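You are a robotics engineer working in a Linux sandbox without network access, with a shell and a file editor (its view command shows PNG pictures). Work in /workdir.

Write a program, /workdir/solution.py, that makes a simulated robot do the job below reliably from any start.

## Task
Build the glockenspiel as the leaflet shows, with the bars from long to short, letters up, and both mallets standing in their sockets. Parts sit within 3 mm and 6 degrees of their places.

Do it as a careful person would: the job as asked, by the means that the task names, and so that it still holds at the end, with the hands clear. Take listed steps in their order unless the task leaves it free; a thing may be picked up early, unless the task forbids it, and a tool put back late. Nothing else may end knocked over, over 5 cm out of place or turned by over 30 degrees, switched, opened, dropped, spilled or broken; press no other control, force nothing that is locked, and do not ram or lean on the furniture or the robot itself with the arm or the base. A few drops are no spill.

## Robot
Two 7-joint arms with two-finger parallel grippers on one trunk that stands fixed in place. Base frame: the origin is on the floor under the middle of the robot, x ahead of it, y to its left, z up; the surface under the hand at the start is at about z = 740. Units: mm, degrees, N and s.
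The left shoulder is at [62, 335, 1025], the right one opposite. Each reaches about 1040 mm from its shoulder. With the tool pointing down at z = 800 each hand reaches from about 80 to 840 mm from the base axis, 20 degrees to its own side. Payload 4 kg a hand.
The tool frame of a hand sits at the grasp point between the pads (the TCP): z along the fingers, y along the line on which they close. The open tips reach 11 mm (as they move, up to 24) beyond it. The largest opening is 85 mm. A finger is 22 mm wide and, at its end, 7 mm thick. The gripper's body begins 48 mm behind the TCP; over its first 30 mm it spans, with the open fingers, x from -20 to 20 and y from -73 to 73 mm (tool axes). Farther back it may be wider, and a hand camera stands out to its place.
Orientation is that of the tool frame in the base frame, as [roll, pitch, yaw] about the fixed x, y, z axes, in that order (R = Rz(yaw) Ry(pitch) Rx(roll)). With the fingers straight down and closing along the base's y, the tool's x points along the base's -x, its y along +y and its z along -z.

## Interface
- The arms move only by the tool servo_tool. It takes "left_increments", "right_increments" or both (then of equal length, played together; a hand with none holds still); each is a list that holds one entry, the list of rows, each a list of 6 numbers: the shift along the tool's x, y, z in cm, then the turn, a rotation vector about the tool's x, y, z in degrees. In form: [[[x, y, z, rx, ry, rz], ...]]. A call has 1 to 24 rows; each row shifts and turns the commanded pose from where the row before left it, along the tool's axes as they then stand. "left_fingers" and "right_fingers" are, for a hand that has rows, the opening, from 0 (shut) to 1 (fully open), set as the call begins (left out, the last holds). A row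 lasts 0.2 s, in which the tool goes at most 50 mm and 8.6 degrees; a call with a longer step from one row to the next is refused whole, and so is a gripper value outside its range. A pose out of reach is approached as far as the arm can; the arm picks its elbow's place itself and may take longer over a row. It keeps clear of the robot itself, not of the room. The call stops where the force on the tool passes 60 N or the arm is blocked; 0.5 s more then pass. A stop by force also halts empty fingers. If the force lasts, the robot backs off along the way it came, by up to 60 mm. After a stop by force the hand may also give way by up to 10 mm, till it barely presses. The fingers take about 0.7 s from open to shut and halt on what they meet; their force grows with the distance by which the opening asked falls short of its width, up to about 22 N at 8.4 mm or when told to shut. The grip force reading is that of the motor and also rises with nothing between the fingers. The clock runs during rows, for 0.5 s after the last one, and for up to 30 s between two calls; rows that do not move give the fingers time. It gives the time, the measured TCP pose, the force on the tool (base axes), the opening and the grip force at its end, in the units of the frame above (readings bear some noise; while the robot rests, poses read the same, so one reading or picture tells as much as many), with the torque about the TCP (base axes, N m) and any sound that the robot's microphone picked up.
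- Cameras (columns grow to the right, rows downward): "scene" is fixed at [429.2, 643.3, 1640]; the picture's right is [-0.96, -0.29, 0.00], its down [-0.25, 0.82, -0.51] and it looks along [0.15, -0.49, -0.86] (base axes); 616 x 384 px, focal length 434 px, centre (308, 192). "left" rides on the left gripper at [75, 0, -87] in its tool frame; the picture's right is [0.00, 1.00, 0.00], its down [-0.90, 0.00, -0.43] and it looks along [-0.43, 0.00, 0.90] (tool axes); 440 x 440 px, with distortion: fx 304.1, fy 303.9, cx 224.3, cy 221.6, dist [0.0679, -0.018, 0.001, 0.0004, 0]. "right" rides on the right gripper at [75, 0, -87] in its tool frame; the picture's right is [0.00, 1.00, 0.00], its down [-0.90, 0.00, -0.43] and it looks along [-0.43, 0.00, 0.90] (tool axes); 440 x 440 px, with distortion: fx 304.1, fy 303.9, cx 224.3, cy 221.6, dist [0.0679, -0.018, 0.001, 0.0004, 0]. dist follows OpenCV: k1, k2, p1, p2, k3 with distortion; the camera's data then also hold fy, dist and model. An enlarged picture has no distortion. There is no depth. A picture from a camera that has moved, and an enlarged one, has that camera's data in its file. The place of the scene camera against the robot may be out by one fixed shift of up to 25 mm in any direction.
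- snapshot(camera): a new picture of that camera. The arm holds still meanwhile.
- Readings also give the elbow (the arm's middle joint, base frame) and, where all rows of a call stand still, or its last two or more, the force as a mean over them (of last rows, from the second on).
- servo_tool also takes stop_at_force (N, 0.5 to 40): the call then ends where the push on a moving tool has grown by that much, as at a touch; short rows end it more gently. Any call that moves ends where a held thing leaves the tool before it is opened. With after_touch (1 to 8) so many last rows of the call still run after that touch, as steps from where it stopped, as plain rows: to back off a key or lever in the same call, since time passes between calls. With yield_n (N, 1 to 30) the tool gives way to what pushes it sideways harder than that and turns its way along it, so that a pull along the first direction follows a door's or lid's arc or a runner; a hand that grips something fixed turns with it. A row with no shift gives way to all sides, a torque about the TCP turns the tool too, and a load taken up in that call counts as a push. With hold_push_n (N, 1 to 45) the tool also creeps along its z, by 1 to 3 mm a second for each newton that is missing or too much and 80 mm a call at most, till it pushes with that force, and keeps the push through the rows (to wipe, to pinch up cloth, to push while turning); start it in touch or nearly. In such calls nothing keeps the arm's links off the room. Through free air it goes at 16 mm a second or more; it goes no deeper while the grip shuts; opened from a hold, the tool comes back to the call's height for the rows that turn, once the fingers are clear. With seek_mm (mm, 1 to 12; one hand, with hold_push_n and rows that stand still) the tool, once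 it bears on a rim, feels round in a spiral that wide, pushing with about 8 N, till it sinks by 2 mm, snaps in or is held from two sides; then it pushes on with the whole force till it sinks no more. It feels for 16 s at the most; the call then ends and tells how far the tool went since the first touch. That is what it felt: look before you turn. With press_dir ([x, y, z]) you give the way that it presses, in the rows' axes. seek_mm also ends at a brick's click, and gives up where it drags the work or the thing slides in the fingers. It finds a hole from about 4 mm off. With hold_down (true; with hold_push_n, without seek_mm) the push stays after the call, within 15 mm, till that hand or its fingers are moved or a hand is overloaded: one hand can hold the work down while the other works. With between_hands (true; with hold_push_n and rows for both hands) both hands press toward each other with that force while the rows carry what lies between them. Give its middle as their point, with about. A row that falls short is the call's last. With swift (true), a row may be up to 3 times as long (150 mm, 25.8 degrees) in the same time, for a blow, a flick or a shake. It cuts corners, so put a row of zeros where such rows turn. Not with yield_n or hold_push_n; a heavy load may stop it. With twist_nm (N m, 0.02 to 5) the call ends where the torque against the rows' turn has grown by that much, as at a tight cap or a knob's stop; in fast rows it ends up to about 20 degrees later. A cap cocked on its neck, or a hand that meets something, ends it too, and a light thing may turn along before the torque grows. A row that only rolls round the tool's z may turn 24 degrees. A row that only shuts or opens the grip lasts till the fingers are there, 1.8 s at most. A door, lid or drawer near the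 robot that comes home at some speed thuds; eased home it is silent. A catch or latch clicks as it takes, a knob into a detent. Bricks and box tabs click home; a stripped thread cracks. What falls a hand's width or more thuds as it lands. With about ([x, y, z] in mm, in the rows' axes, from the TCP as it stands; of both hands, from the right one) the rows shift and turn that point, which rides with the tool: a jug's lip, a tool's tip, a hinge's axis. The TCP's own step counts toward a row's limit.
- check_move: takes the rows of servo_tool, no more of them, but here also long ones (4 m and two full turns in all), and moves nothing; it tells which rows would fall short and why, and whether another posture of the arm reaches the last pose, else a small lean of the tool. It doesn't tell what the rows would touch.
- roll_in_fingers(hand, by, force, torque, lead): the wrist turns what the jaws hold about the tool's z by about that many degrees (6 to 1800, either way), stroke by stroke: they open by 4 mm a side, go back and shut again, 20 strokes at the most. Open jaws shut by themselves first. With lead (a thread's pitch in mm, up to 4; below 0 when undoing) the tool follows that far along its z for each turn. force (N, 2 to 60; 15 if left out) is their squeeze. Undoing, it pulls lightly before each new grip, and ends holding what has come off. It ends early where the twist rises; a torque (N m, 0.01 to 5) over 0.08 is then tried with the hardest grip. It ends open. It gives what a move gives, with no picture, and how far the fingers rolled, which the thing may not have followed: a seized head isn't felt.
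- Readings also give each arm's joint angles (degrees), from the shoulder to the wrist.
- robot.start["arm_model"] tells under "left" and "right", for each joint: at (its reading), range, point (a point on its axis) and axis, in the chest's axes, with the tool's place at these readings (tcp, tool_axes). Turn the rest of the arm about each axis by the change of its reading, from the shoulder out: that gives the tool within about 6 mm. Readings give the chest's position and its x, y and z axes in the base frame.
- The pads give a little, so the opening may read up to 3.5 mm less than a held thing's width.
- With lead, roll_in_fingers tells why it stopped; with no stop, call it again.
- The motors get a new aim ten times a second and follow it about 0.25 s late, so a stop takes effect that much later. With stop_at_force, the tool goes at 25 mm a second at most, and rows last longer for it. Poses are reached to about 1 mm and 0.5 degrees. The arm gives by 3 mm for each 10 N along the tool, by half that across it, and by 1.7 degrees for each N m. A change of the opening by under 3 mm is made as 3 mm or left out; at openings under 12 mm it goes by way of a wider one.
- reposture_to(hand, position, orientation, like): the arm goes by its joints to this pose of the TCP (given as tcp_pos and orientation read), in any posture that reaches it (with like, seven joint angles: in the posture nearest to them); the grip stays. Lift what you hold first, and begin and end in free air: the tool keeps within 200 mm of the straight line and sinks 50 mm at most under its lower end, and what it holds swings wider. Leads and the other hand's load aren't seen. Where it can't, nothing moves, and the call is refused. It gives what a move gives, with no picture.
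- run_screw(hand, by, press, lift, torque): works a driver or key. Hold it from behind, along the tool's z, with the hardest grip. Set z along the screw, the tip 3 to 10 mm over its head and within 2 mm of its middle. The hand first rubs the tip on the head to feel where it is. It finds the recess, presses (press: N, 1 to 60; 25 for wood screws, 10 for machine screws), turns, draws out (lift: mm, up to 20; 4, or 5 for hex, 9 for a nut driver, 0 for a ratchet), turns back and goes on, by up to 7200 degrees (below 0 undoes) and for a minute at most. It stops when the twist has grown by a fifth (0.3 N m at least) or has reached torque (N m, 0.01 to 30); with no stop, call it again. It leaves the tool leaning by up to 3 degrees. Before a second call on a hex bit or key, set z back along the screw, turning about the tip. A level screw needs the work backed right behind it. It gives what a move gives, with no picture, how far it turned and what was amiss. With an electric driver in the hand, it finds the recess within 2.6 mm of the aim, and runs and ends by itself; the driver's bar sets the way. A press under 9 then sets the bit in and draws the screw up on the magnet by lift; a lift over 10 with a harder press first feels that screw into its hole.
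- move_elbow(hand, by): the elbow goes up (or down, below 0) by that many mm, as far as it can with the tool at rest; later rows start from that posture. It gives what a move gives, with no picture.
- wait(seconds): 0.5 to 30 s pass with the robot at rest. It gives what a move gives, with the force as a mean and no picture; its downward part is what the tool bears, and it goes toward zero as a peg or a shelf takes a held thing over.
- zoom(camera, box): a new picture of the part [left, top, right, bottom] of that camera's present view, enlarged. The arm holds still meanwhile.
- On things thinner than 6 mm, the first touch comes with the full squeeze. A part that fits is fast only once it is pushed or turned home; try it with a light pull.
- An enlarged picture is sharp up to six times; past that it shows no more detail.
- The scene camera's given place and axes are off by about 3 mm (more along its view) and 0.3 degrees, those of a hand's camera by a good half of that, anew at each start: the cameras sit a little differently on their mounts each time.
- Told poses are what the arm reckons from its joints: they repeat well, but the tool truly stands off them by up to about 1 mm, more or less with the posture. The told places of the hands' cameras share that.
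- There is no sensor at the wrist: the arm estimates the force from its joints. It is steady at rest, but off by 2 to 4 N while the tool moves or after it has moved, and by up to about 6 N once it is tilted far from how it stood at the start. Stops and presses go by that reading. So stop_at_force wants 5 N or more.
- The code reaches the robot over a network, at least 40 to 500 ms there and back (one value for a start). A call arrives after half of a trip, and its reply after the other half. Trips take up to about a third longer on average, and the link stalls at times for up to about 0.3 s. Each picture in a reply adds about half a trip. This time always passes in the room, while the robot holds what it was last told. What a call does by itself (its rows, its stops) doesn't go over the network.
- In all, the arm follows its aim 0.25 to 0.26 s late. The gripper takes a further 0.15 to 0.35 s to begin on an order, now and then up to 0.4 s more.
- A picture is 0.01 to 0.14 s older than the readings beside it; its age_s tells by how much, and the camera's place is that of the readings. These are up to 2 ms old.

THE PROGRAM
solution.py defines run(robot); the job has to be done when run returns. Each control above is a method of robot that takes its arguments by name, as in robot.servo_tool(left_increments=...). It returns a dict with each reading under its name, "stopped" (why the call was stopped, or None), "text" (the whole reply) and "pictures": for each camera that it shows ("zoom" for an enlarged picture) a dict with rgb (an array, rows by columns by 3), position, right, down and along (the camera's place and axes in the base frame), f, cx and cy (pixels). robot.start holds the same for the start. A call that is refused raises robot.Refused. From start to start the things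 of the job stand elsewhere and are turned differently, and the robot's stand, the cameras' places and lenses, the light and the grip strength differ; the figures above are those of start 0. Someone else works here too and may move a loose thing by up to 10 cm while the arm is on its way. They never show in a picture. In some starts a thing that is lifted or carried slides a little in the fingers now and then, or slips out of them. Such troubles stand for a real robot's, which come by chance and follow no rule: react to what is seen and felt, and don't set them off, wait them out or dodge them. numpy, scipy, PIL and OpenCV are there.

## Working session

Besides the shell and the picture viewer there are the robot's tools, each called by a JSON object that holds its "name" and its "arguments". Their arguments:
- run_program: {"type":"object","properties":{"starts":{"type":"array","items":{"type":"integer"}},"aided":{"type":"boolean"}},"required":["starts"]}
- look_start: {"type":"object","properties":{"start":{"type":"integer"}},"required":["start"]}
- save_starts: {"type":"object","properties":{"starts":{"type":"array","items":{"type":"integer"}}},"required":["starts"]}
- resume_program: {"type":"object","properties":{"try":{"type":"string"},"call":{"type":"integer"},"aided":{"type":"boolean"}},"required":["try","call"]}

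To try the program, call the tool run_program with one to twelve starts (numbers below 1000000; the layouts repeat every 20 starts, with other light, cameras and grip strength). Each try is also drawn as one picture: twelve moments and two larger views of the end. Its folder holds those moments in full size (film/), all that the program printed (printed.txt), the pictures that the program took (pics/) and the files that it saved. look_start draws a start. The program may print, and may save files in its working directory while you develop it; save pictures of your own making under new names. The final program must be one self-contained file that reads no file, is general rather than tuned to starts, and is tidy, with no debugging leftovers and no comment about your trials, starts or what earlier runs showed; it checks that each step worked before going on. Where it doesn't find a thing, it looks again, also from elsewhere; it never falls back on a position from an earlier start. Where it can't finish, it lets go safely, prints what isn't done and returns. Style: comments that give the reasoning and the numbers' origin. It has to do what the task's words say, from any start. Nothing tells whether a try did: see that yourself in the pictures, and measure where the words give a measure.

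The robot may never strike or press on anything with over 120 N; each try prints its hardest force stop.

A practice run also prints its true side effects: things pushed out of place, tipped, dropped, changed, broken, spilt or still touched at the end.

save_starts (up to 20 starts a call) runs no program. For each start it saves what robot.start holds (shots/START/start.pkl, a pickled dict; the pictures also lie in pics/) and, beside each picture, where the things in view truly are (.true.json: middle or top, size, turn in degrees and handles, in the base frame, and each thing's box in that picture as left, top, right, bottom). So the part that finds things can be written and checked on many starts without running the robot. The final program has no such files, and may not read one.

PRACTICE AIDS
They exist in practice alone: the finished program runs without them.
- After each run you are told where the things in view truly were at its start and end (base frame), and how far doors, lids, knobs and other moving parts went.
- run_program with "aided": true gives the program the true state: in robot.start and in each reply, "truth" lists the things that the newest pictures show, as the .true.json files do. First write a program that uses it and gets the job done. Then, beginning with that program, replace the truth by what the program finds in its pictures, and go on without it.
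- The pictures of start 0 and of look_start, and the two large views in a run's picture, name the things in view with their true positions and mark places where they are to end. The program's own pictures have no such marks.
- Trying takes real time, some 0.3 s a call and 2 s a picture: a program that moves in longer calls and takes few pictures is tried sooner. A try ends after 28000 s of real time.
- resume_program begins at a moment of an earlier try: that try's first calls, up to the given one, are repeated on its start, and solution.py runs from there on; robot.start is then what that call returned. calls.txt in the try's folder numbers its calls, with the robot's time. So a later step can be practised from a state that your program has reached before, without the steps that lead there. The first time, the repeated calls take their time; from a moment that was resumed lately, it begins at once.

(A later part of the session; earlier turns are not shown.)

View /workdir/tmp/a.png

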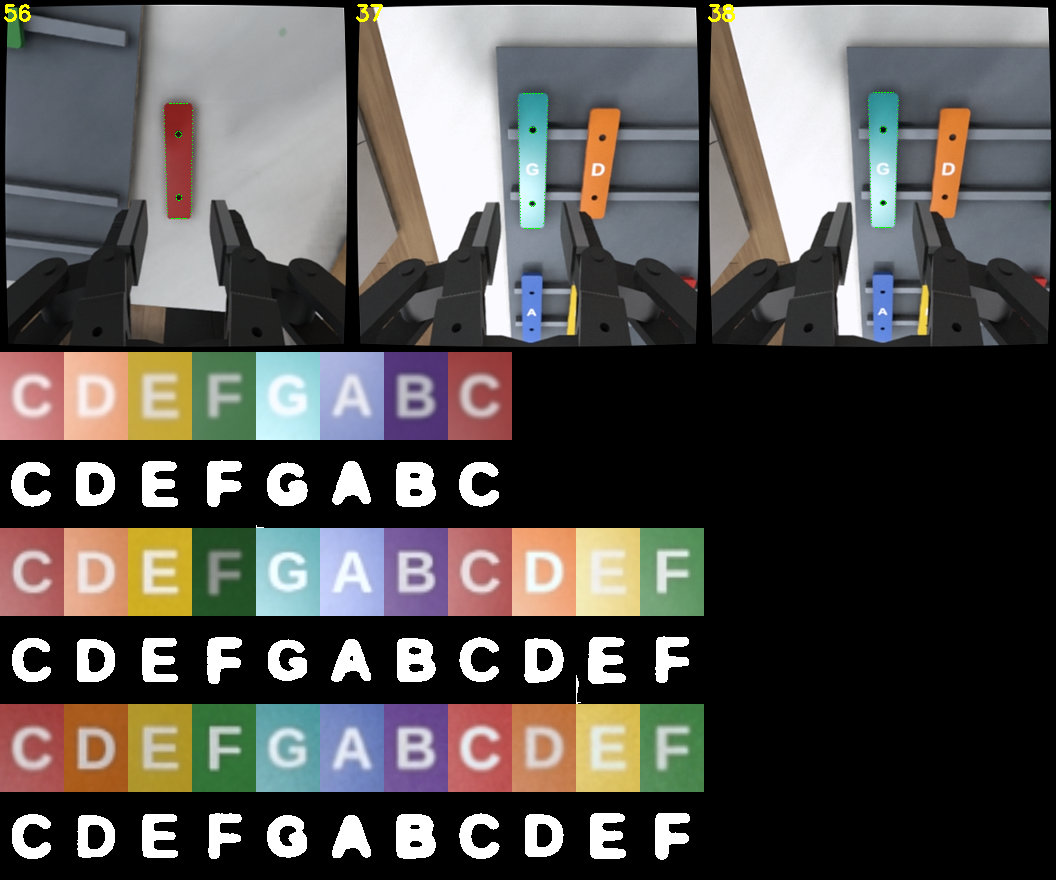

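```bash
cd /workdir
grep -B2 -e 'fell short' -e slipped runs/015_start19/log.txt | grep -v -e '>>' -e ' fit ' | cut -c1-230 | head -20; echo; grep -B2 -e 'fell short' runs/015_start0/log.txt | grep -v -e '>>' -e ' fit '| cut -c1-230 | head -14; echo; grep -e PRINT -e 'see_frame' -e '<<' -e '>> shift' -e '>> thread' runs/015_start14/log.txt | cut -c1-150 | head -30
```

```text
  698 servo 366 move r 18 [543.6 -489.1 1044.9|179.7 23.6 -2.5] lag [-92.36 99.96 11.27 7.20 -27.52 47.04] w 5.9 F [-2.3, 0.2, -1.1] q [-8, 48, 21, 37, -7, 117, 21] ey -382  
  698 PRINT the right arm fell short of a pose: out of reach
  699 servo 367 move r 11 [543.4 -488.6 1051.2|179.5 23.0 -2.6] lag [-104.42 0.72 -222.95 -0.44 1.88 0.15] w 5.9 F [-1.9, 1.6, -0.8] q [-10, 47, 15, 37, -3, 117, 19] ey -392  
  699 PRINT the right arm fell short of a pose: out of reach
  700 servo 368 move r 8 [542.6 -489.3 1054.3|179.5 22.9 -2.6] lag [71.17 32.61 -54.30 0.55 -22.91 5.07] w 5.9 F [-1.2, 1.3, -0.9] q [-10, 47, 15, 36, -3, 117, 19] ey -393  
  700 PRINT the right arm fell short of a pose: out of reach
  707 servo 370 move r 7 [538.1 -487.8 1046.5|179.9 -0.2 0.1] lag [-0.01 -0.58 -0.88 -0.10 0.20 -0.10] w 0.0 F [-1.0, 0.8, -1.0] q [-16, 26, 4, 71, -1, 81, 20] ey -388  
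  707 PRINT the mallet slipped out of the fingers

  601 servo 331 move r 17 [597.3 -366.8 985.3|-179.7 25.0 -6.6] lag [-135.82 63.73 64.64 6.63 -30.21 39.10] w 6.0 F [-0.7, 0.9, -0.2] q [-4, 57, 0, 29, -1, 117, -2] ey -362  
  601 PRINT the right arm fell short of a pose: out of reach
  602 servo 332 move r 13 [596.3 -367.1 989.2|179.9 24.4 -6.8] lag [-78.81 -0.21 -165.68 -0.09 0.51 0.01] w 6.0 F [-1.5, 1.1, 0.3] q [-4, 56, 0, 30, -1, 117, -2] ey -361  
  602 PRINT the right arm fell short of a pose: out of reach
  603 servo 333 move r 11 [596.1 -367.3 995.0|-179.8 24.0 -6.6] lag [88.55 -129.05 5.00 -2.45 -23.92 -12.39] w 6.0 F [-0.8, 0.8, 0.4] q [-3, 56, 3, 30, -3, 117, -1] ey -358  
  603 PRINT the right arm fell short of a pose: out of reach
--
  729 servo 375 move r 16 [513.0 -169.1 1064.3|-179.8 12.3 24.2] lag [0.48 -0.04 0.61 0.16 -0.09 -0.19] w 6.0 F [-0.1, 0.5, 0.5] q [17, 33, -5, 58, 3, 100, 2] ey -267  
  731 servo 376 move r 16 [568.6 -300.1 1064.6|-179.8 20.2 3.8] lag [-142.69 -63.46 -219.14 -3.86 4.68 -9.79] w 6.0 F [-0.7, 1.8, -0.9] q [2, 46, -4, 36, 2, 117, 0] ey -324  
  731 PRINT the right arm fell short of a pose: out of reach
--
  854 servo 418 move r 16 [513.1 -169.5 1063.5|180.0 12.2 24.0] lag [0.55 0.37 1.42 0.01 0.01 0.01] w 6.0 F [-0.7, 0.6, 0.0] q [13, 34, -13, 58, 7, 100, -1] ey -282  
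  856 servo 419 move r 16 [570.0 -301.3 1063.9|179.9 20.2 3.6] lag [-141.01 -62.44 -219.15 -4.08 4.71 -9.59] w 6.0 F [-0.6, 0.9, 1.5] q [1, 46, -5, 35, 3, 117, -1] ey -326  
  856 PRINT the right arm fell short of a pose: out of reach

   44   fit 3 see_frame frame q=0.97 [628.5 -9.3 740.9|-0.0 -0.0 -169.1] moved [0.09 -0.21 0.87 0.00 -0.00 -0.15]
   44 >> thread right  
   61 << thread True
   61 << insert True
   65   fit 5 see_frame frame q=0.65 [628.9 -9.6 740.9|0.0 0.0 -169.4] moved [-0.34 1.68 -0.00 0.00 0.00 0.27]
   65 << shows_seated True
   65 << seated True
   65 << put_on True
  145 >> shift fallen pin rail   
  200   fit 19 see_frame frame q=0.52 [628.2 -11.0 740.4|0.0 -0.0 -169.4] moved [-0.26 -1.42 0.37 0.00 -0.00 -0.50]
  298 PRINT the frame is not to be seen
  327 >> shift fallen pin rail   
  403 PRINT the pin rail no longer lies where it was seen
  408 >> shift fallen pin rail   
  456 >> shift fallen pin rail   
  517 >> shift fallen pin rail   
  592 PRINT the pin rail no longer lies where it was seen
  613 >> shift fallen pin rail   
  666   fit 74 see_frame frame q=0.36 [628.4 -10.7 740.2|0.0 0.0 -169.3] moved [-0.34 -1.36 0.20 0.00 0.00 -0.44]
  762 PRINT the frame is not to be seen
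  775 << put_on False
  778 PRINT Not put on: pin rail, 130 mm red bar, 125 mm orange bar, 120 mm yellow bar, 115 mm green bar, 110 mm teal bar, 105 mm blue bar, 100 mm pur
```

```bash
cd /workdir && cat build.sh && wc -l src/*.py && cat src/1_parts.py src/2_vision.py
```

```text
#!/bin/bash
# build.sh [dev [run start call]]
cd /workdir; cat src/[1-9]_*.py > solution.py
[ "$1" = dev ] && cat src/debug.py >> solution.py
[ -n "$2" ] && echo "RESUME = ('/workdir/runs/$(printf %03d $2)_start$3', $4)" >> solution.py
python3 -m py_compile solution.py
  291 src/1_parts.py
  232 src/2_vision.py
  176 src/3_arm.py
  505 src/4_build.py
   81 src/debug.py
 1285 total
"""Builds the glockenspiel in the leaflet's order: two pin rails, eleven bars, two mallets.

Every fit has about half a millimetre of play, less than the error of the cameras' mounts.  So
the hand that holds a part also looks at it and at its place in one picture: the errors are the
same for both and drop out of the short move that is left.

Units are mm, degrees and N.  A pose is a 4 x 4 matrix.  A part's x runs along its length, its y
across it, where the fingers close, and its z up.
"""
import cv2
import numpy as np
from scipy.spatial.transform import Rotation

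TABLE = 740.0           # height of the table, from the robot's description
MAT, RIBS = 6.0, 14.0   # tops of the mats and of the ribs that the parts lie on, over the table

# The kit's sizes, measured in enlarged pictures taken from several sides.
PITCH = 24.5                                    # from pin to pin
WALL_TOP, DOWEL_TOP, DOWEL_X = 30.5, 47.0, 141.6
SOCKETS, SOCKET_TOP, SOCKET_DEPTH = ((85.15, 77.5), (129.85, 77.5)), 38.0, 31.0
RAIL_TOP, FELT_TOP, PIN_TOP = 12.0, 13.9, 29.0  # over the rail's underside
BAR_WIDTH, BAR_THICK = 20.0, 4.0
NODE = 0.276                                    # a bar's holes lie this share of its length off its middle
HEAD_AT, HEAD_RADIUS, SHAFT_RADIUS = 165.0, 9.4, 3.0    # from the mallet's tip
SPREAD = NODE * 5 / PITCH                       # slope of a rail: each bar is 5 mm shorter than the last
RAIL_Y = NODE * 105                             # half the rails' distance under the middle bar

# Hue (degrees), its tolerance, and the ranges of saturation and brightness, once the table is white.
COLOURS = {
    'red': (1, 9, (.42, 1.1), (.1, 9)), 'orange': (26, 8, (.64, 1.1), (.2, 9)),
    'yellow': (49, 9, (.55, 1.1), (.2, 9)), 'green': (125, 22, (.33, 1.1), (.12, 9)),
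    'teal': (184, 15, (.42, 1.1), (.12, 9)), 'blue': (222, 13, (.42, 1.1), (.12, 9)),
    'purple': (267, 20, (.33, 1.1), (.12, 9)), 'pale': (36, 14, (.13, .5), (.3, 9)),
    'brown': (15, 16, (.17, .75), (.08, .42)), 'dark': (0, 999, (-1, 2), (-1, .24)),
    'vivid': (0, 999, (.27, 1.1), (.1, 9)),
}
# Mixes of red, green and blue that fall off outwards at an edge; all zero stands for any change.
WARM, DARK, LIGHT, ANY = (.7, 0, -.7), (-.58, -.58, -.58), (.58, .58, .58), (0, 0, 0)

# The letters, 5 cells wide and 7 high, to tell which way round a bar lies.
LETTERS = {
    'A': '..#.. .###. .#.#. .#.#. ##### ##.## #...#', 'B': '####. ##.## ##.## ####. ##.## ##.## ####.',
    'C': '.###. ##.## #.... #.... #.... ##.## .###.', 'D': '####. ##.## ##..# ##..# ##..# ##.## ####.',
    'E': '##### ##... ##... ##### ##... ##... #####', 'F': '##### ##... ##... ####. ##... ##... ##...',
    'G': '.###. ##..# #.... #..## #...# ##..# .####',
}


# ---------------------------------------------------------------- poses

def pose(x=0.0, y=0.0, z=0.0, yaw=0.0, pitch=0.0, roll=0.0):
    out = np.eye(4)
    out[:3, :3] = Rotation.from_euler('xyz', [roll, pitch, yaw], degrees=True).as_matrix()
    out[:3, 3] = x, y, z
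    return out


def nudge(step):
    """The pose of a shift and a rotation vector, given as six numbers."""
    out = pose(*step[:3])
    out[:3, :3] = Rotation.from_rotvec(step[3:], degrees=True).as_matrix()
    return out


def offset(a, b):
    """The six numbers that nudge pose a onto pose b, in a's axes."""
    d = np.linalg.inv(a) @ b
    return np.r_[d[:3, 3], Rotation.from_matrix(d[:3, :3]).as_rotvec(degrees=True)]


def apply(at, points):
    return np.asarray(points, float) @ at[:3, :3].T + at[:3, 3]


def raised(at, height):
    return pose(z=height) @ at


def heading(at):
    """Where x points on the table.  Taken from y, which stays level however far a hand leans."""
    level = np.cross(at[:3, 1], [0, 0, 1 if at[2, 2] > 0 else -1])
    return np.degrees(np.arctan2(level[1], level[0]))


def wrap(angle):
    return (angle + 180) % 360 - 180


def unit(v):
    v = np.asarray(v, float)
    return v / (np.linalg.norm(v, axis=-1, keepdims=True) + 1e-12)


# ---------------------------------------------------------------- shapes of the parts
# An outline is an array with a row per point: place, tangent, outward direction, colour mix.

def box(x, y, z, at=np.eye(4)):
    """A solid from its three spans, as (pose of its middle, half sizes)."""
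    spans = np.array([x, y, z], float)
    return at @ pose(*spans.mean(1)), np.abs(spans[:, 1] - spans[:, 0]) / 2


def line(a, b, outward, mix, gap=3.0):
    a, b = np.array(a, float), np.array(b, float)
    n = max(2, int(np.linalg.norm(b - a) / gap))
    points = a + (b - a) * ((np.arange(n) + .5) / n)[:, None]
    return np.hstack([points, np.tile(np.r_[unit(b - a), outward, mix], (n, 1))])


def arc(centre, radius, mix, n, start=(1, 0, 0), normal=(0, 0, 1), span=360):
    """Part of a circle, reaching equally far to both sides of the direction `start`."""
    u = unit(start)
    v = np.cross(unit(normal), u)
    a = np.radians(span * ((np.arange(n) + .5) / n - .5))[:, None]
    radial = np.cos(a) * u + np.sin(a) * v
    return np.hstack([np.array(centre) + radius * radial, np.cos(a) * v - np.sin(a) * u, radial, np.tile(mix, (n, 1))])


def rod(a, b, radius, eye, mix, gap=3.0):
    """The two flanks of a cylinder as the eye sees them."""
    a, b = np.array(a, float), np.array(b, float)
    side = unit(np.cross(b - a, eye - a))
    return np.vstack([line(a + s * radius * side, b + s * radius * side, s * side, mix, gap) for s in (1, -1)])


def slab(half_x, half_y, low, high, eye, mix, corner=1.0):
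    """Rim of a plate.  Where the eye sees a side face, that face's lower edge is the rim."""
    rows = []
    for s in (1, -1):
        z = low if s * eye[1] > half_y else high
        rows.append(line((corner - half_x, s * half_y, z), (half_x - corner, s * half_y, z), (0, s, 0), mix))
        z = low if s * eye[0] > half_x else high
        rows.append(line((s * half_x, corner - half_y, z), (s * half_x, half_y - corner, z), (s, 0, 0), mix, 1.0))
    return np.vstack(rows)


def moved(outline, at):
    turn = at[:3, :3].T
    return np.hstack([apply(at, outline[:, :3]), outline[:, 3:6] @ turn, outline[:, 6:9] @ turn, outline[:, 9:]])


def tint(colour):
    """The mix that measures how much of this colour a pixel has, whatever its grey."""
    rgb = cv2.cvtColor(np.float32([[[COLOURS[colour][0], 1, 1]]]), cv2.COLOR_HSV2RGB)[0, 0]
    return unit(rgb - rgb.mean())


class Shape:
    """solids: boxes that hide what is behind them.  patches: (colour, boxes), as seen from above."""
    solids = patches = holes = ()
    pinned = False

    def outline(self, eye):
        raise NotImplementedError

    def outline_at(self, at, eye, fitted=False):
        """Once a part is fitted, pins fill its holes and hide their rims."""
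        rims = [] if fitted else [arc((x, 0, self.hole_top), self.hole_radius, self.hole_mix, 12) for x, _, _ in self.holes]
        return moved(np.vstack([self.outline(apply(np.linalg.inv(at), eye)), *rims]), at)

    def solids_at(self, at):
        return [(at @ middle, half) for middle, half in self.solids]


class Bar(Shape):
    """Origin in the middle of the underside; x towards the top of the letter."""
    width, turns, rests = BAR_WIDTH, np.arange(0, 180, 3), (RIBS, 0, MAT)

    def __init__(self, index):
        self.index, self.length = index, 130 - 5 * index
        self.colour = ('red', 'orange', 'yellow', 'green', 'teal', 'blue', 'purple')[index % 7]
        self.letter = 'CDEFGAB'[index % 7]
        self.name = f'{self.length} mm {self.colour} bar'
        self.holes = np.array([(s * NODE * self.length, 0, 0) for s in (1, -1)])
        self.hole_top, self.hole_radius, self.hole_mix = BAR_THICK, 2.45, -tint(self.colour)
        self.solids = [box((-self.length / 2, self.length / 2), (-10, 10), (0, BAR_THICK))]
        self.patches = [(self.colour, self.solids)]
        # Its place on the frame, with the letter upright for a player who has the long bars on the left.
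        self.seat = pose((index - 5) * PITCH, 0, WALL_TOP + FELT_TOP, yaw=90)

    def outline(self, eye):
        return slab(self.length / 2, BAR_WIDTH / 2, .3, BAR_THICK - .3, eye, tint(self.colour), corner=3)


class Rail(Shape):
    """Origin in the middle of the underside.  The two rails are alike, and so are their ends."""
    name, width, turns, rests = 'pin rail', 13.8, np.arange(0, 180, 1.5), (RIBS, 0, MAT)
    pins, pinned = np.arange(-5, 6) * PITCH * np.hypot(1, SPREAD), True
    holes = np.array([(s * DOWEL_X * np.hypot(1, SPREAD), 0, 0) for s in (1, -1)])
    hole_top, hole_radius, hole_mix = RAIL_TOP, 3.25, DARK
    solids = [box((-152.5, 152.5), (-6.9, 6.9), (0, RAIL_TOP))]
    patches = [('red', [box((-134.8, 134.8), (-5, 5), (RAIL_TOP, FELT_TOP))])]
    seats = [pose(0, s * RAIL_Y, WALL_TOP, yaw=-s * np.degrees(np.arctan(SPREAD))) for s in (1, -1)]

    def pin_outlines(self, eye):
        rows = []
        for x in self.pins:
            away = np.array([x - eye[0], -eye[1], 0]) + 1e-6
            rows.append(arc((x, 0, PIN_TOP - 1.3), 1.9, DARK, 5, away, span=150))    # under the tip's chamfer
            rows.append(rod((x, 0, FELT_TOP), (x, 0, PIN_TOP - 2), 1.9, eye, DARK))
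        return np.vstack(rows)

    def outline(self, eye):
        return np.vstack([slab(134.8, 5, RAIL_TOP, FELT_TOP, eye, tint('red')), self.pin_outlines(eye)])


class FallenRail(Shape):
    """A rail on its side, with the pins along y.  Origin under the middle of its wooden body."""
    width = 3.8         # it is taken by its middle pin
    name, turns, rests, pinned = 'fallen pin rail', np.arange(0, 360, 1.5), (0, RIBS, MAT), True
    rail = pose(0, -RAIL_TOP / 2, Rail.width / 2, roll=-90)     # the upright rail's axes
    solids = Rail().solids_at(rail)
    patches = [('brown', solids), ('dark', [box((x - 2, x + 2), (9, 23), (5, 9)) for x in Rail.pins])]

    def outline(self, eye):
        body = slab(152.5, RAIL_TOP / 2, .3, Rail.width - .3, eye, WARM)
        pins = Rail().pin_outlines(apply(np.linalg.inv(self.rail), eye))
        return np.vstack([body[body[:, 7] < .5], moved(pins, self.rail)])     # the felt blurs the pins' side


class Mallet(Shape):
    """Origin on the shaft, at the grip; x towards the head."""
    name, width, turns = 'mallet', 2 * SHAFT_RADIUS, np.arange(0, 360, 2)
    rests = (RIBS + SHAFT_RADIUS, 7, MAT + 7)       # off its cradle, the head props the shaft up
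    tip, head = np.array([-100.0, 0, 0]), np.array([HEAD_AT - 100, 0, 0])    # held near its balance point
    # The solids are inscribed in shaft and head, or they would hide the mallet's own outline.
    solids = [box((tip[0] + 4, head[0]), (-2, 2), (-2, 2)), box((head[0] - 5.4, head[0] + 5.4), (-5.4, 5.4), (-5.4, 5.4))]
    patches = [('pale', [box((tip[0], head[0] - 10), (-3, 3), (-1, 1))]),
               ('red', [box((head[0] - 8, head[0] + 8), (-8, 8), (-1, 1))])]

    def outline(self, eye):
        sight = self.head - eye
        ball = arc(self.head, HEAD_RADIUS, tint('red'), 36, np.cross(sight, (0, 1, 0)), sight)
        end = self.tip + (.7, 0, 0)                 # the tip is rounded off
        far_side = np.cross((1, 0, 0), np.cross(eye - end, (1, 0, 0))) * np.sign(end[0] - eye[0])
        cap = arc(end, SHAFT_RADIUS - .2, ANY, 12, far_side, (1, 0, 0), span=110)
        cap[:, 6:9] = (-1, 0, 0)
        return np.vstack([ball, cap, rod(self.tip + (2, 0, 0), self.head - (12, 0, 0), SHAFT_RADIUS, eye, ANY)])


class Foot(Shape):
    """The lower end of an upright mallet, as far as it shows.  Origin on its axis, at the top of the socket."""
    name = "mallet's foot"

    def outline(self, eye):
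        return np.vstack([arc((0, 0, .6), SHAFT_RADIUS - .1, LIGHT, 16, eye * (1, 1, 0), span=150),
                          rod((0, 0, 1), (0, 0, 12), SHAFT_RADIUS, eye, LIGHT, 1.0)])


class Frame(Shape):
    """The frame and what has been put on it.  Origin on the table, under the middle bar; x towards
    the short bars, y towards the sockets."""
    name, turns, rests = 'frame', np.arange(0, 360, 3), (0,)

    def __init__(self):
        self.fitted = []        # (part, its pose on the frame)

    @property
    def solids(self):
        walls = [box((-152, 152), (-6.5 * s, 10.2 * s), (-WALL_TOP, -.5), seat) for s, seat in zip((1, -1), Rail.seats)]
        return walls + self.posts + [solid for part, at in self.fitted for solid in part.solids_at(at)]

    @property
    def posts(self):
        return [box((x - 7, x + 7), (y - 7, y + 7), (SOCKET_TOP - 18, SOCKET_TOP - 1)) for x, y in SOCKETS]

    @property
    def patches(self):
        trough_and_plate = [box((-152, 152), (-28, 28), (0, 5)), box((74, 142), (28, 92), (0, 5))]
        return [('vivid', self.solids + trough_and_plate)]

    def outline(self, eye):
        rows = []
        for s, bare in ((1, len(self.fitted) < 1), (-1, len(self.fitted) < 2)):
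            for end, out, mix in ((152.7, 1, WARM), (133, -1, LIGHT)):
                y = RAIL_Y - SPREAD * s * end - 8
                rows.append(line((s * end, -y, WALL_TOP - .2), (s * end, y, WALL_TOP - .2), (s * out, 0, 0), mix, 1.5))
            # The sockets' plate blurs a wall's outer edge, and a rail covers its inner one.
            for ends, y, out, mix in (((-151, 70 if s > 0 else 151), 10.7, 1, WARM), ((-131, 131), -7, -1, LIGHT))[:1 + bare]:
                a, b = ((x, s * (RAIL_Y - SPREAD * x + y), WALL_TOP - .2) for x in ends)
                rows.append(line(a, b, (0, s * out, 0), mix))
        for x, y in SOCKETS:
            away = np.array([x - eye[0], y - eye[1], 0])
            rows.append(arc((x, y, SOCKET_TOP), 10.3, DARK, 18, away, span=190))
            if not any(np.allclose(at[:2, 3], (x, y)) for _, at in self.fitted):
                rows.append(arc((x, y, SOCKET_TOP - .5), 3.7, DARK, 12))
        # Bars and mallets have play, which would blur a close measurement.
        kinds = (Rail, Bar) if eye[2] > 300 else Rail
        return np.vstack(rows + [part.outline_at(at, eye, fitted=True) for part, at in self.fitted if isinstance(part, kinds)])


# ---------------------------------------------------------------- seeing

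def finger_reach(opening):
    """How far the finger tips stand beyond the TCP; they swing back on an arc as they open."""
    return float(np.interp(opening, [0, 20, 30, 43, 60, 85], [24.2, 24.0, 23.4, 22.2, 19.2, 11.0]))


def gripper_solids(tool, opening):
    """Pads, finger backs, links and palm, a little enlarged, for what they hide from the camera."""
    tip, gap = finger_reach(opening), opening / 2
    solids = [box((-21, 21), (-75, 75), (-78, -47), tool)]
    for s in (1, -1):
        solids += [box((-11.5, 11.5), (s * (gap + .3), s * (gap + 8)), (tip - 38, tip + .5), tool),
                   box((-9, 9), (s * (gap + 3), s * (gap + 18)), (tip - 50, tip - 6), tool),
                   box((-16, 16), (s * (gap / 2 + 3), s * (gap + 48)), (-48, tip - 42), tool)]
    return solids


class Picture:
    """A hand camera's picture as a plain pinhole view, with the colour cast taken out."""

    def __init__(self, shot, white, blockers):
        self.f, self.centre = shot['f'], np.array([shot['cx'], shot['cy']], float)
        rgb = np.asarray(shot['rgb'])
        if shot.get('dist') is not None:
            lens = np.array([[self.f, 0, shot['cx']], [0, shot.get('fy', self.f), shot['cy']], [0, 0, 1]])
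            ideal = lens.copy()
            ideal[1, 1] = self.f
            maps = cv2.initUndistortRectifyMap(lens, np.array(shot['dist']), None, ideal, rgb.shape[1::-1], cv2.CV_32F)
            rgb = cv2.remap(rgb, *maps, cv2.INTER_CUBIC)
        self.rgb = (rgb / (255 * white)).astype(np.float32)
        self.size = np.array(rgb.shape[1::-1])
        self.eye = np.array(shot['position'], float)
        self.axes = np.array([shot['right'], shot['down'], shot['along']], float)
        self.blockers = blockers
        self.stale = []         # places that this picture shows a part at, which has since gone
        self.hsv = cv2.cvtColor(cv2.GaussianBlur(self.rgb, (0, 0), .7), cv2.COLOR_RGB2HSV)

    def project(self, points):
        local = (points - self.eye) @ self.axes.T
        return self.centre + self.f * local[..., :2] / np.maximum(local[..., 2:], 1)

    def sample(self, image, points):
        """The image's values at a 2-D array of points in space."""
        return cv2.remap(image, self.project(points).astype(np.float32), None, cv2.INTER_LINEAR)

    def likeness(self, colour):
        """For each pixel, from 0 to 1, how well it has this colour."""
        hue, spread, *ranges = COLOURS[colour]
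        like = np.clip(2 - np.abs(wrap(self.hsv[..., 0] - hue)) / spread * 1.5, 0, 1)
        for channel, (low, high) in zip((1, 2), ranges):
            value = self.hsv[..., channel]
            like *= np.clip(np.minimum(value - low, high - value) / .08 + .5, 0, 1)
        return like.astype(np.float32)

    def shows(self, points, solids=()):
        """Which points lie inside the picture with none of the solids in the line of sight."""
        uv = self.project(points)
        clear = ((uv > 8) & (uv < self.size - 9)).all(1)
        start = points + 2 * unit(self.eye - points)    # off the surface that the point itself lies on
        for middle, half in [*self.blockers, *solids]:
            back = np.linalg.inv(middle)
            a = apply(back, start)
            ray = apply(back, self.eye) - a + 1e-9
            near, far = np.sort([(-half - a) / ray, (half - a) / ray], axis=0)
            clear &= np.maximum(near.max(1), 0) > np.minimum(far.min(1), 1)
        return clear

    def edges(self, shape, at, solids):
        """Visible outline points: in the shape's axes, in the picture, their outward normals, their mixes."""
        outline = shape.outline_at(at, self.eye)
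        outline = outline[self.shows(outline[:, :3], [*solids, *shape.solids_at(at)])]
        points = outline[:, :3]
        uv = self.project(points)
        normal = unit(self.project(points + .1 * outline[:, 3:6]) - uv)[:, ::-1] * (1, -1)
        normal *= np.sign(((self.project(points + .1 * outline[:, 6:9]) - uv) * normal).sum(1))[:, None]
        return apply(np.linalg.inv(at), points), uv, normal, outline[:, 9:]


def contrast(fall, mix):
    """Strength of an edge from the fall of red, green and blue across it."""
    return np.where(mix.any(-1), (fall * mix).sum(-1), .7 * np.linalg.norm(fall, axis=-1))


def search(picture, shape, count):
    """Rough poses (x, y, yaw): where the shape's colours fill its footprint and stop around it."""
    cell = 2.5
    xs, ys = np.arange(120, 950, cell), np.arange(-680, 680, cell)      # all that the arms can reach
    layers = []
    for colour, boxes in shape.patches:
        z = TABLE + shape.rests[0] + np.mean([middle[2, 3] for middle, _ in boxes])
        grid = np.stack([*np.meshgrid(xs, ys), np.full((len(ys), len(xs)), z)], -1)
        layers.append(picture.sample(cv2.GaussianBlur(picture.likeness(colour), (0, 0), .8), grid))
    corners = np.array([(1, 1, 0), (1, -1, 0), (-1, -1, 0), (-1, 1, 0)])
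    prints = [np.array([apply(middle, corners * half)[:, :2] for middle, half in boxes]) / cell
              for _, boxes in shape.patches]
    reach = int(max(np.linalg.norm(p, axis=2).max() for p in prints)) + 8
    best, best_turn = np.zeros_like(layers[0]), np.zeros_like(layers[0])
    for turn in shape.turns:
        score = 0
        for layer, quads in zip(layers, prints):
            inside = np.zeros((2 * reach + 1,) * 2, np.uint8)
            for quad in quads @ pose(yaw=turn)[:2, :2].T + reach:
                cv2.fillConvexPoly(inside, np.int32(np.round(quad * 16)), 1, shift=4)
            around = cv2.dilate(inside, np.ones((9, 9), np.uint8)) - cv2.dilate(inside, np.ones((3, 3), np.uint8))
            score = score + cv2.filter2D(layer, -1, np.float32(inside / inside.sum() - around / around.sum()),
                                         borderType=cv2.BORDER_CONSTANT) / len(layers)
        best_turn[score > best] = turn
        best = np.maximum(best, score)
    found = []
    while len(found) < count and best.max() > .2:       # a fifth of a clean match is worth a closer look
        row, column = np.unravel_index(best.argmax(), best.shape)
        found.append(pose(xs[column], ys[row], TABLE + shape.rests[0], best_turn[row, column]))
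        for quad in prints[0] @ found[-1][:2, :2].T + (column, row):    # the next one has to lie elsewhere
            cv2.fillConvexPoly(best, np.int32(quad), 0)
            cv2.polylines(best, [np.int32(quad)], True, 0, 7)
    return found


def align(picture, shape, at, ranges, solids=()):
    """Tries a grid of poses within +- ranges (six numbers); gives the one with most contrast on the outline."""
    points, uv, normal, mix = picture.edges(shape, at, solids)
    if len(points) < 10:
        return at
    keep = slice(None, None, len(points) // 200 + 1)
    points, uv, normal, mix = points[keep], uv[keep], normal[keep], mix[keep]
    axes = []
    for k, span in enumerate(ranges):       # steps that move the outline by about two pixels
        speed = np.percentile(np.linalg.norm(picture.project(apply(at @ nudge(np.eye(6)[k]), points)) - uv, axis=1), 80)
        axes.append(np.linspace(-span, span, 2 * min(int(np.ceil(span * speed / 2)), 14) + 1))
    steps = np.stack(np.meshgrid(*axes), -1).reshape(-1, 6)
    turns = at[:3, :3] @ Rotation.from_rotvec(steps[:, 3:], degrees=True).as_matrix()
    tried = points @ turns.transpose(0, 2, 1) + apply(at, steps[:, :3])[:, None]
    uv = picture.project(tried).astype(np.float32)
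    soft = cv2.GaussianBlur(picture.rgb, (0, 0), 1.3)
    inner, outer = (cv2.remap(soft, uv + np.float32(s * normal), None, cv2.INTER_LINEAR, borderMode=cv2.BORDER_REPLICATE)
                    for s in (-1.5, 1.5))
    score = np.tanh(np.maximum(contrast(inner - outer, mix), 0) / .08).mean(1)      # no strong edge outvotes the rest
    return at @ nudge(steps[score.argmax()])


def fit(picture, shape, at, doubts, solids=()):
    """Pulls the outline onto the nearest edges.  doubts: how far off each of the six numbers may be.
    Gives the pose and its quality: the share of the visible outline that then lies on an edge.  The long
    sides alone would also match a part that is shifted or longer, so ends and holes are counted apart."""
    start, prior = at, 1 / np.maximum(doubts, 1e-3) ** 2
    soft = cv2.GaussianBlur(picture.rgb, (0, 0), .6)
    for window in (4, 3, 2.5, 2.5, 2.5):    # pixels searched to each side
        points, uv, normal, mix = picture.edges(shape, at, solids)
        if len(points) < 25:
            return start, 0.0
        ticks = np.arange(-window - 1, window + 1.01, .25)
        profile = cv2.remap(soft, np.float32(uv[:, None] + normal[:, None] * ticks[:, None]), None, cv2.INTER_CUBIC)
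        strength, ticks = contrast(profile[:, :-8] - profile[:, 8:], mix[:, None]), ticks[4:-4]
        peak = strength.argmax(1)
        found = (strength.max(1) > .025) & (peak > 0) & (peak < len(ticks) - 1)     # stands out from the grain
        before, top, after = (strength[np.arange(len(peak)), np.clip(peak + k, 0, len(ticks) - 1)] for k in (-1, 0, 1))
        gaps = ticks[peak] + .125 * (after - before) / np.maximum(2 * top - before - after, 1e-6)
        slopes = np.transpose([((picture.project(apply(at @ nudge(step), points)) - uv) * normal).sum(1) / .01
                               for step in np.eye(6) * .01])
        step = np.zeros(6)
        for _ in range(8):      # stray edges lose their weight; neighbours err together, so each counts as 1 pixel
            weights = found / (1 + ((gaps - slopes @ step) / (window / 5)) ** 2)
            step = np.linalg.solve(slopes.T * weights @ slopes + np.diag(prior),
                                   slopes.T * weights @ gaps - prior * offset(start, at))
        at = at @ nudge(step)
    play = .5 * np.hypot(slopes[:, 0], slopes[:, 1])        # half a millimetre, in pixels
    good = found & (np.abs(gaps - slopes @ step) < .5 + play)
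    crosswise = np.abs(slopes[:, 0]) > np.abs(slopes[:, 1])
    return at, float(min(good[kind].sum() / max(kind.sum(), 8) for kind in (crosswise, ~crosswise)))


def refine(picture, shape, at, ranges, doubts, solids=()):
    """Grid search, then fit.  A row of pins also matches one pin farther on, so that is tried too."""
    shifts = (0, PITCH, -PITCH) if shape.pinned else (0,)
    return max((fit(picture, shape, align(picture, shape, at @ pose(x), ranges, solids), doubts, solids) for x in shifts),
               key=lambda found: found[1])


def filled(picture, shape, at, solids=()):
    """The share of the shape's visible top that has its main colour, in its worst third."""
    colour, boxes = shape.patches[0]
    spots = np.stack(np.meshgrid(np.linspace(-.9, .9, 15), (-.5, .5), 1, indexing='ij'), -1).reshape(-1, 3)
    points = np.vstack([apply(at @ middle, spots * half) for middle, half in boxes])
    points = points[picture.shows(points, solids)]
    if len(points) < 6:
        return 0.0
    like = picture.sample(picture.likeness(colour), points[None])[0]
    return float(min(third.mean() for third in np.array_split(like, 3)))


def letter_side(picture, bar, at):
    """+1 or -1: whether the top of the bar's letter points along x or against it.  0: no letter shows."""
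    up, left = np.meshgrid(np.arange(11, -11, -.25), np.arange(8, -8, -.25), indexing='ij')
    patch = picture.sample(picture.rgb, apply(at, np.stack([up, left, np.full_like(up, BAR_THICK)], -1)))
    whiteness = patch.min(2) / (patch.max(2) + .02)
    ink = whiteness > (np.percentile(whiteness, 25) + .9) / 2       # halfway from the bar's colour to white
    if ink.mean() < .04:        # the thinnest letter covers a tenth of this patch
        return 0
    rows, columns = (np.flatnonzero(ink.sum(axis) > 2) for axis in (1, 0))
    cells = cv2.resize(np.float32(ink[rows[0]:rows[-1] + 1, columns[0]:columns[-1] + 1]), (5, 7), interpolation=cv2.INTER_AREA)
    letter = np.array([[cell == '#' for cell in row] for row in LETTERS[bar.letter].split()])
    return 1 if (cells * letter).sum() >= (cells[::-1, ::-1] * letter).sum() else -1


def locate(picture, shape, count=3):
    """All the poses at which this picture shows the shape lying, as (quality, pose), best first."""
    found = []
    for rough in search(picture, shape, count):
        tries = []
        for rest in shape.rests:        # on the same line of sight, at each height that it may lie at
            at = rough.copy()
            at[:3, 3] += (rest - shape.rests[0]) * (picture.eye - at[:3, 3]) / (picture.eye[2] - at[2, 3])
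            wide = isinstance(shape, Frame)     # its tall walls blur the footprint
            tries.append(refine(picture, shape, at, (20, 20, 0, 0, 0, 6) if wide else (14, 6, 0, 0, 0, 3), (5, 5, 3, 0, 0, 3)))
            if tries[-1][1] > .85:
                break
        at, quality = max(tries, key=lambda t: t[1])
        if quality > .6 and filled(picture, shape, at) > .4:
            in_view = picture.shows(shape.outline_at(at, picture.eye)[:, :3]).mean()
            found.append((quality * (1 + in_view) / 2, at))     # what is partly hidden may be something else
    return sorted(found, key=lambda t: -t[0])


def white_point(rgb):
    """The camera's colour cast, from the white table that fills the brighter part of a wide view."""
    pixels = np.asarray(rgb, float).reshape(-1, 3)
    level = pixels.min(1)
    white = np.median(pixels[(level >= np.percentile(level, 75)) & (level <= np.percentile(level, 95))], axis=0)
    return white / white.mean()
```

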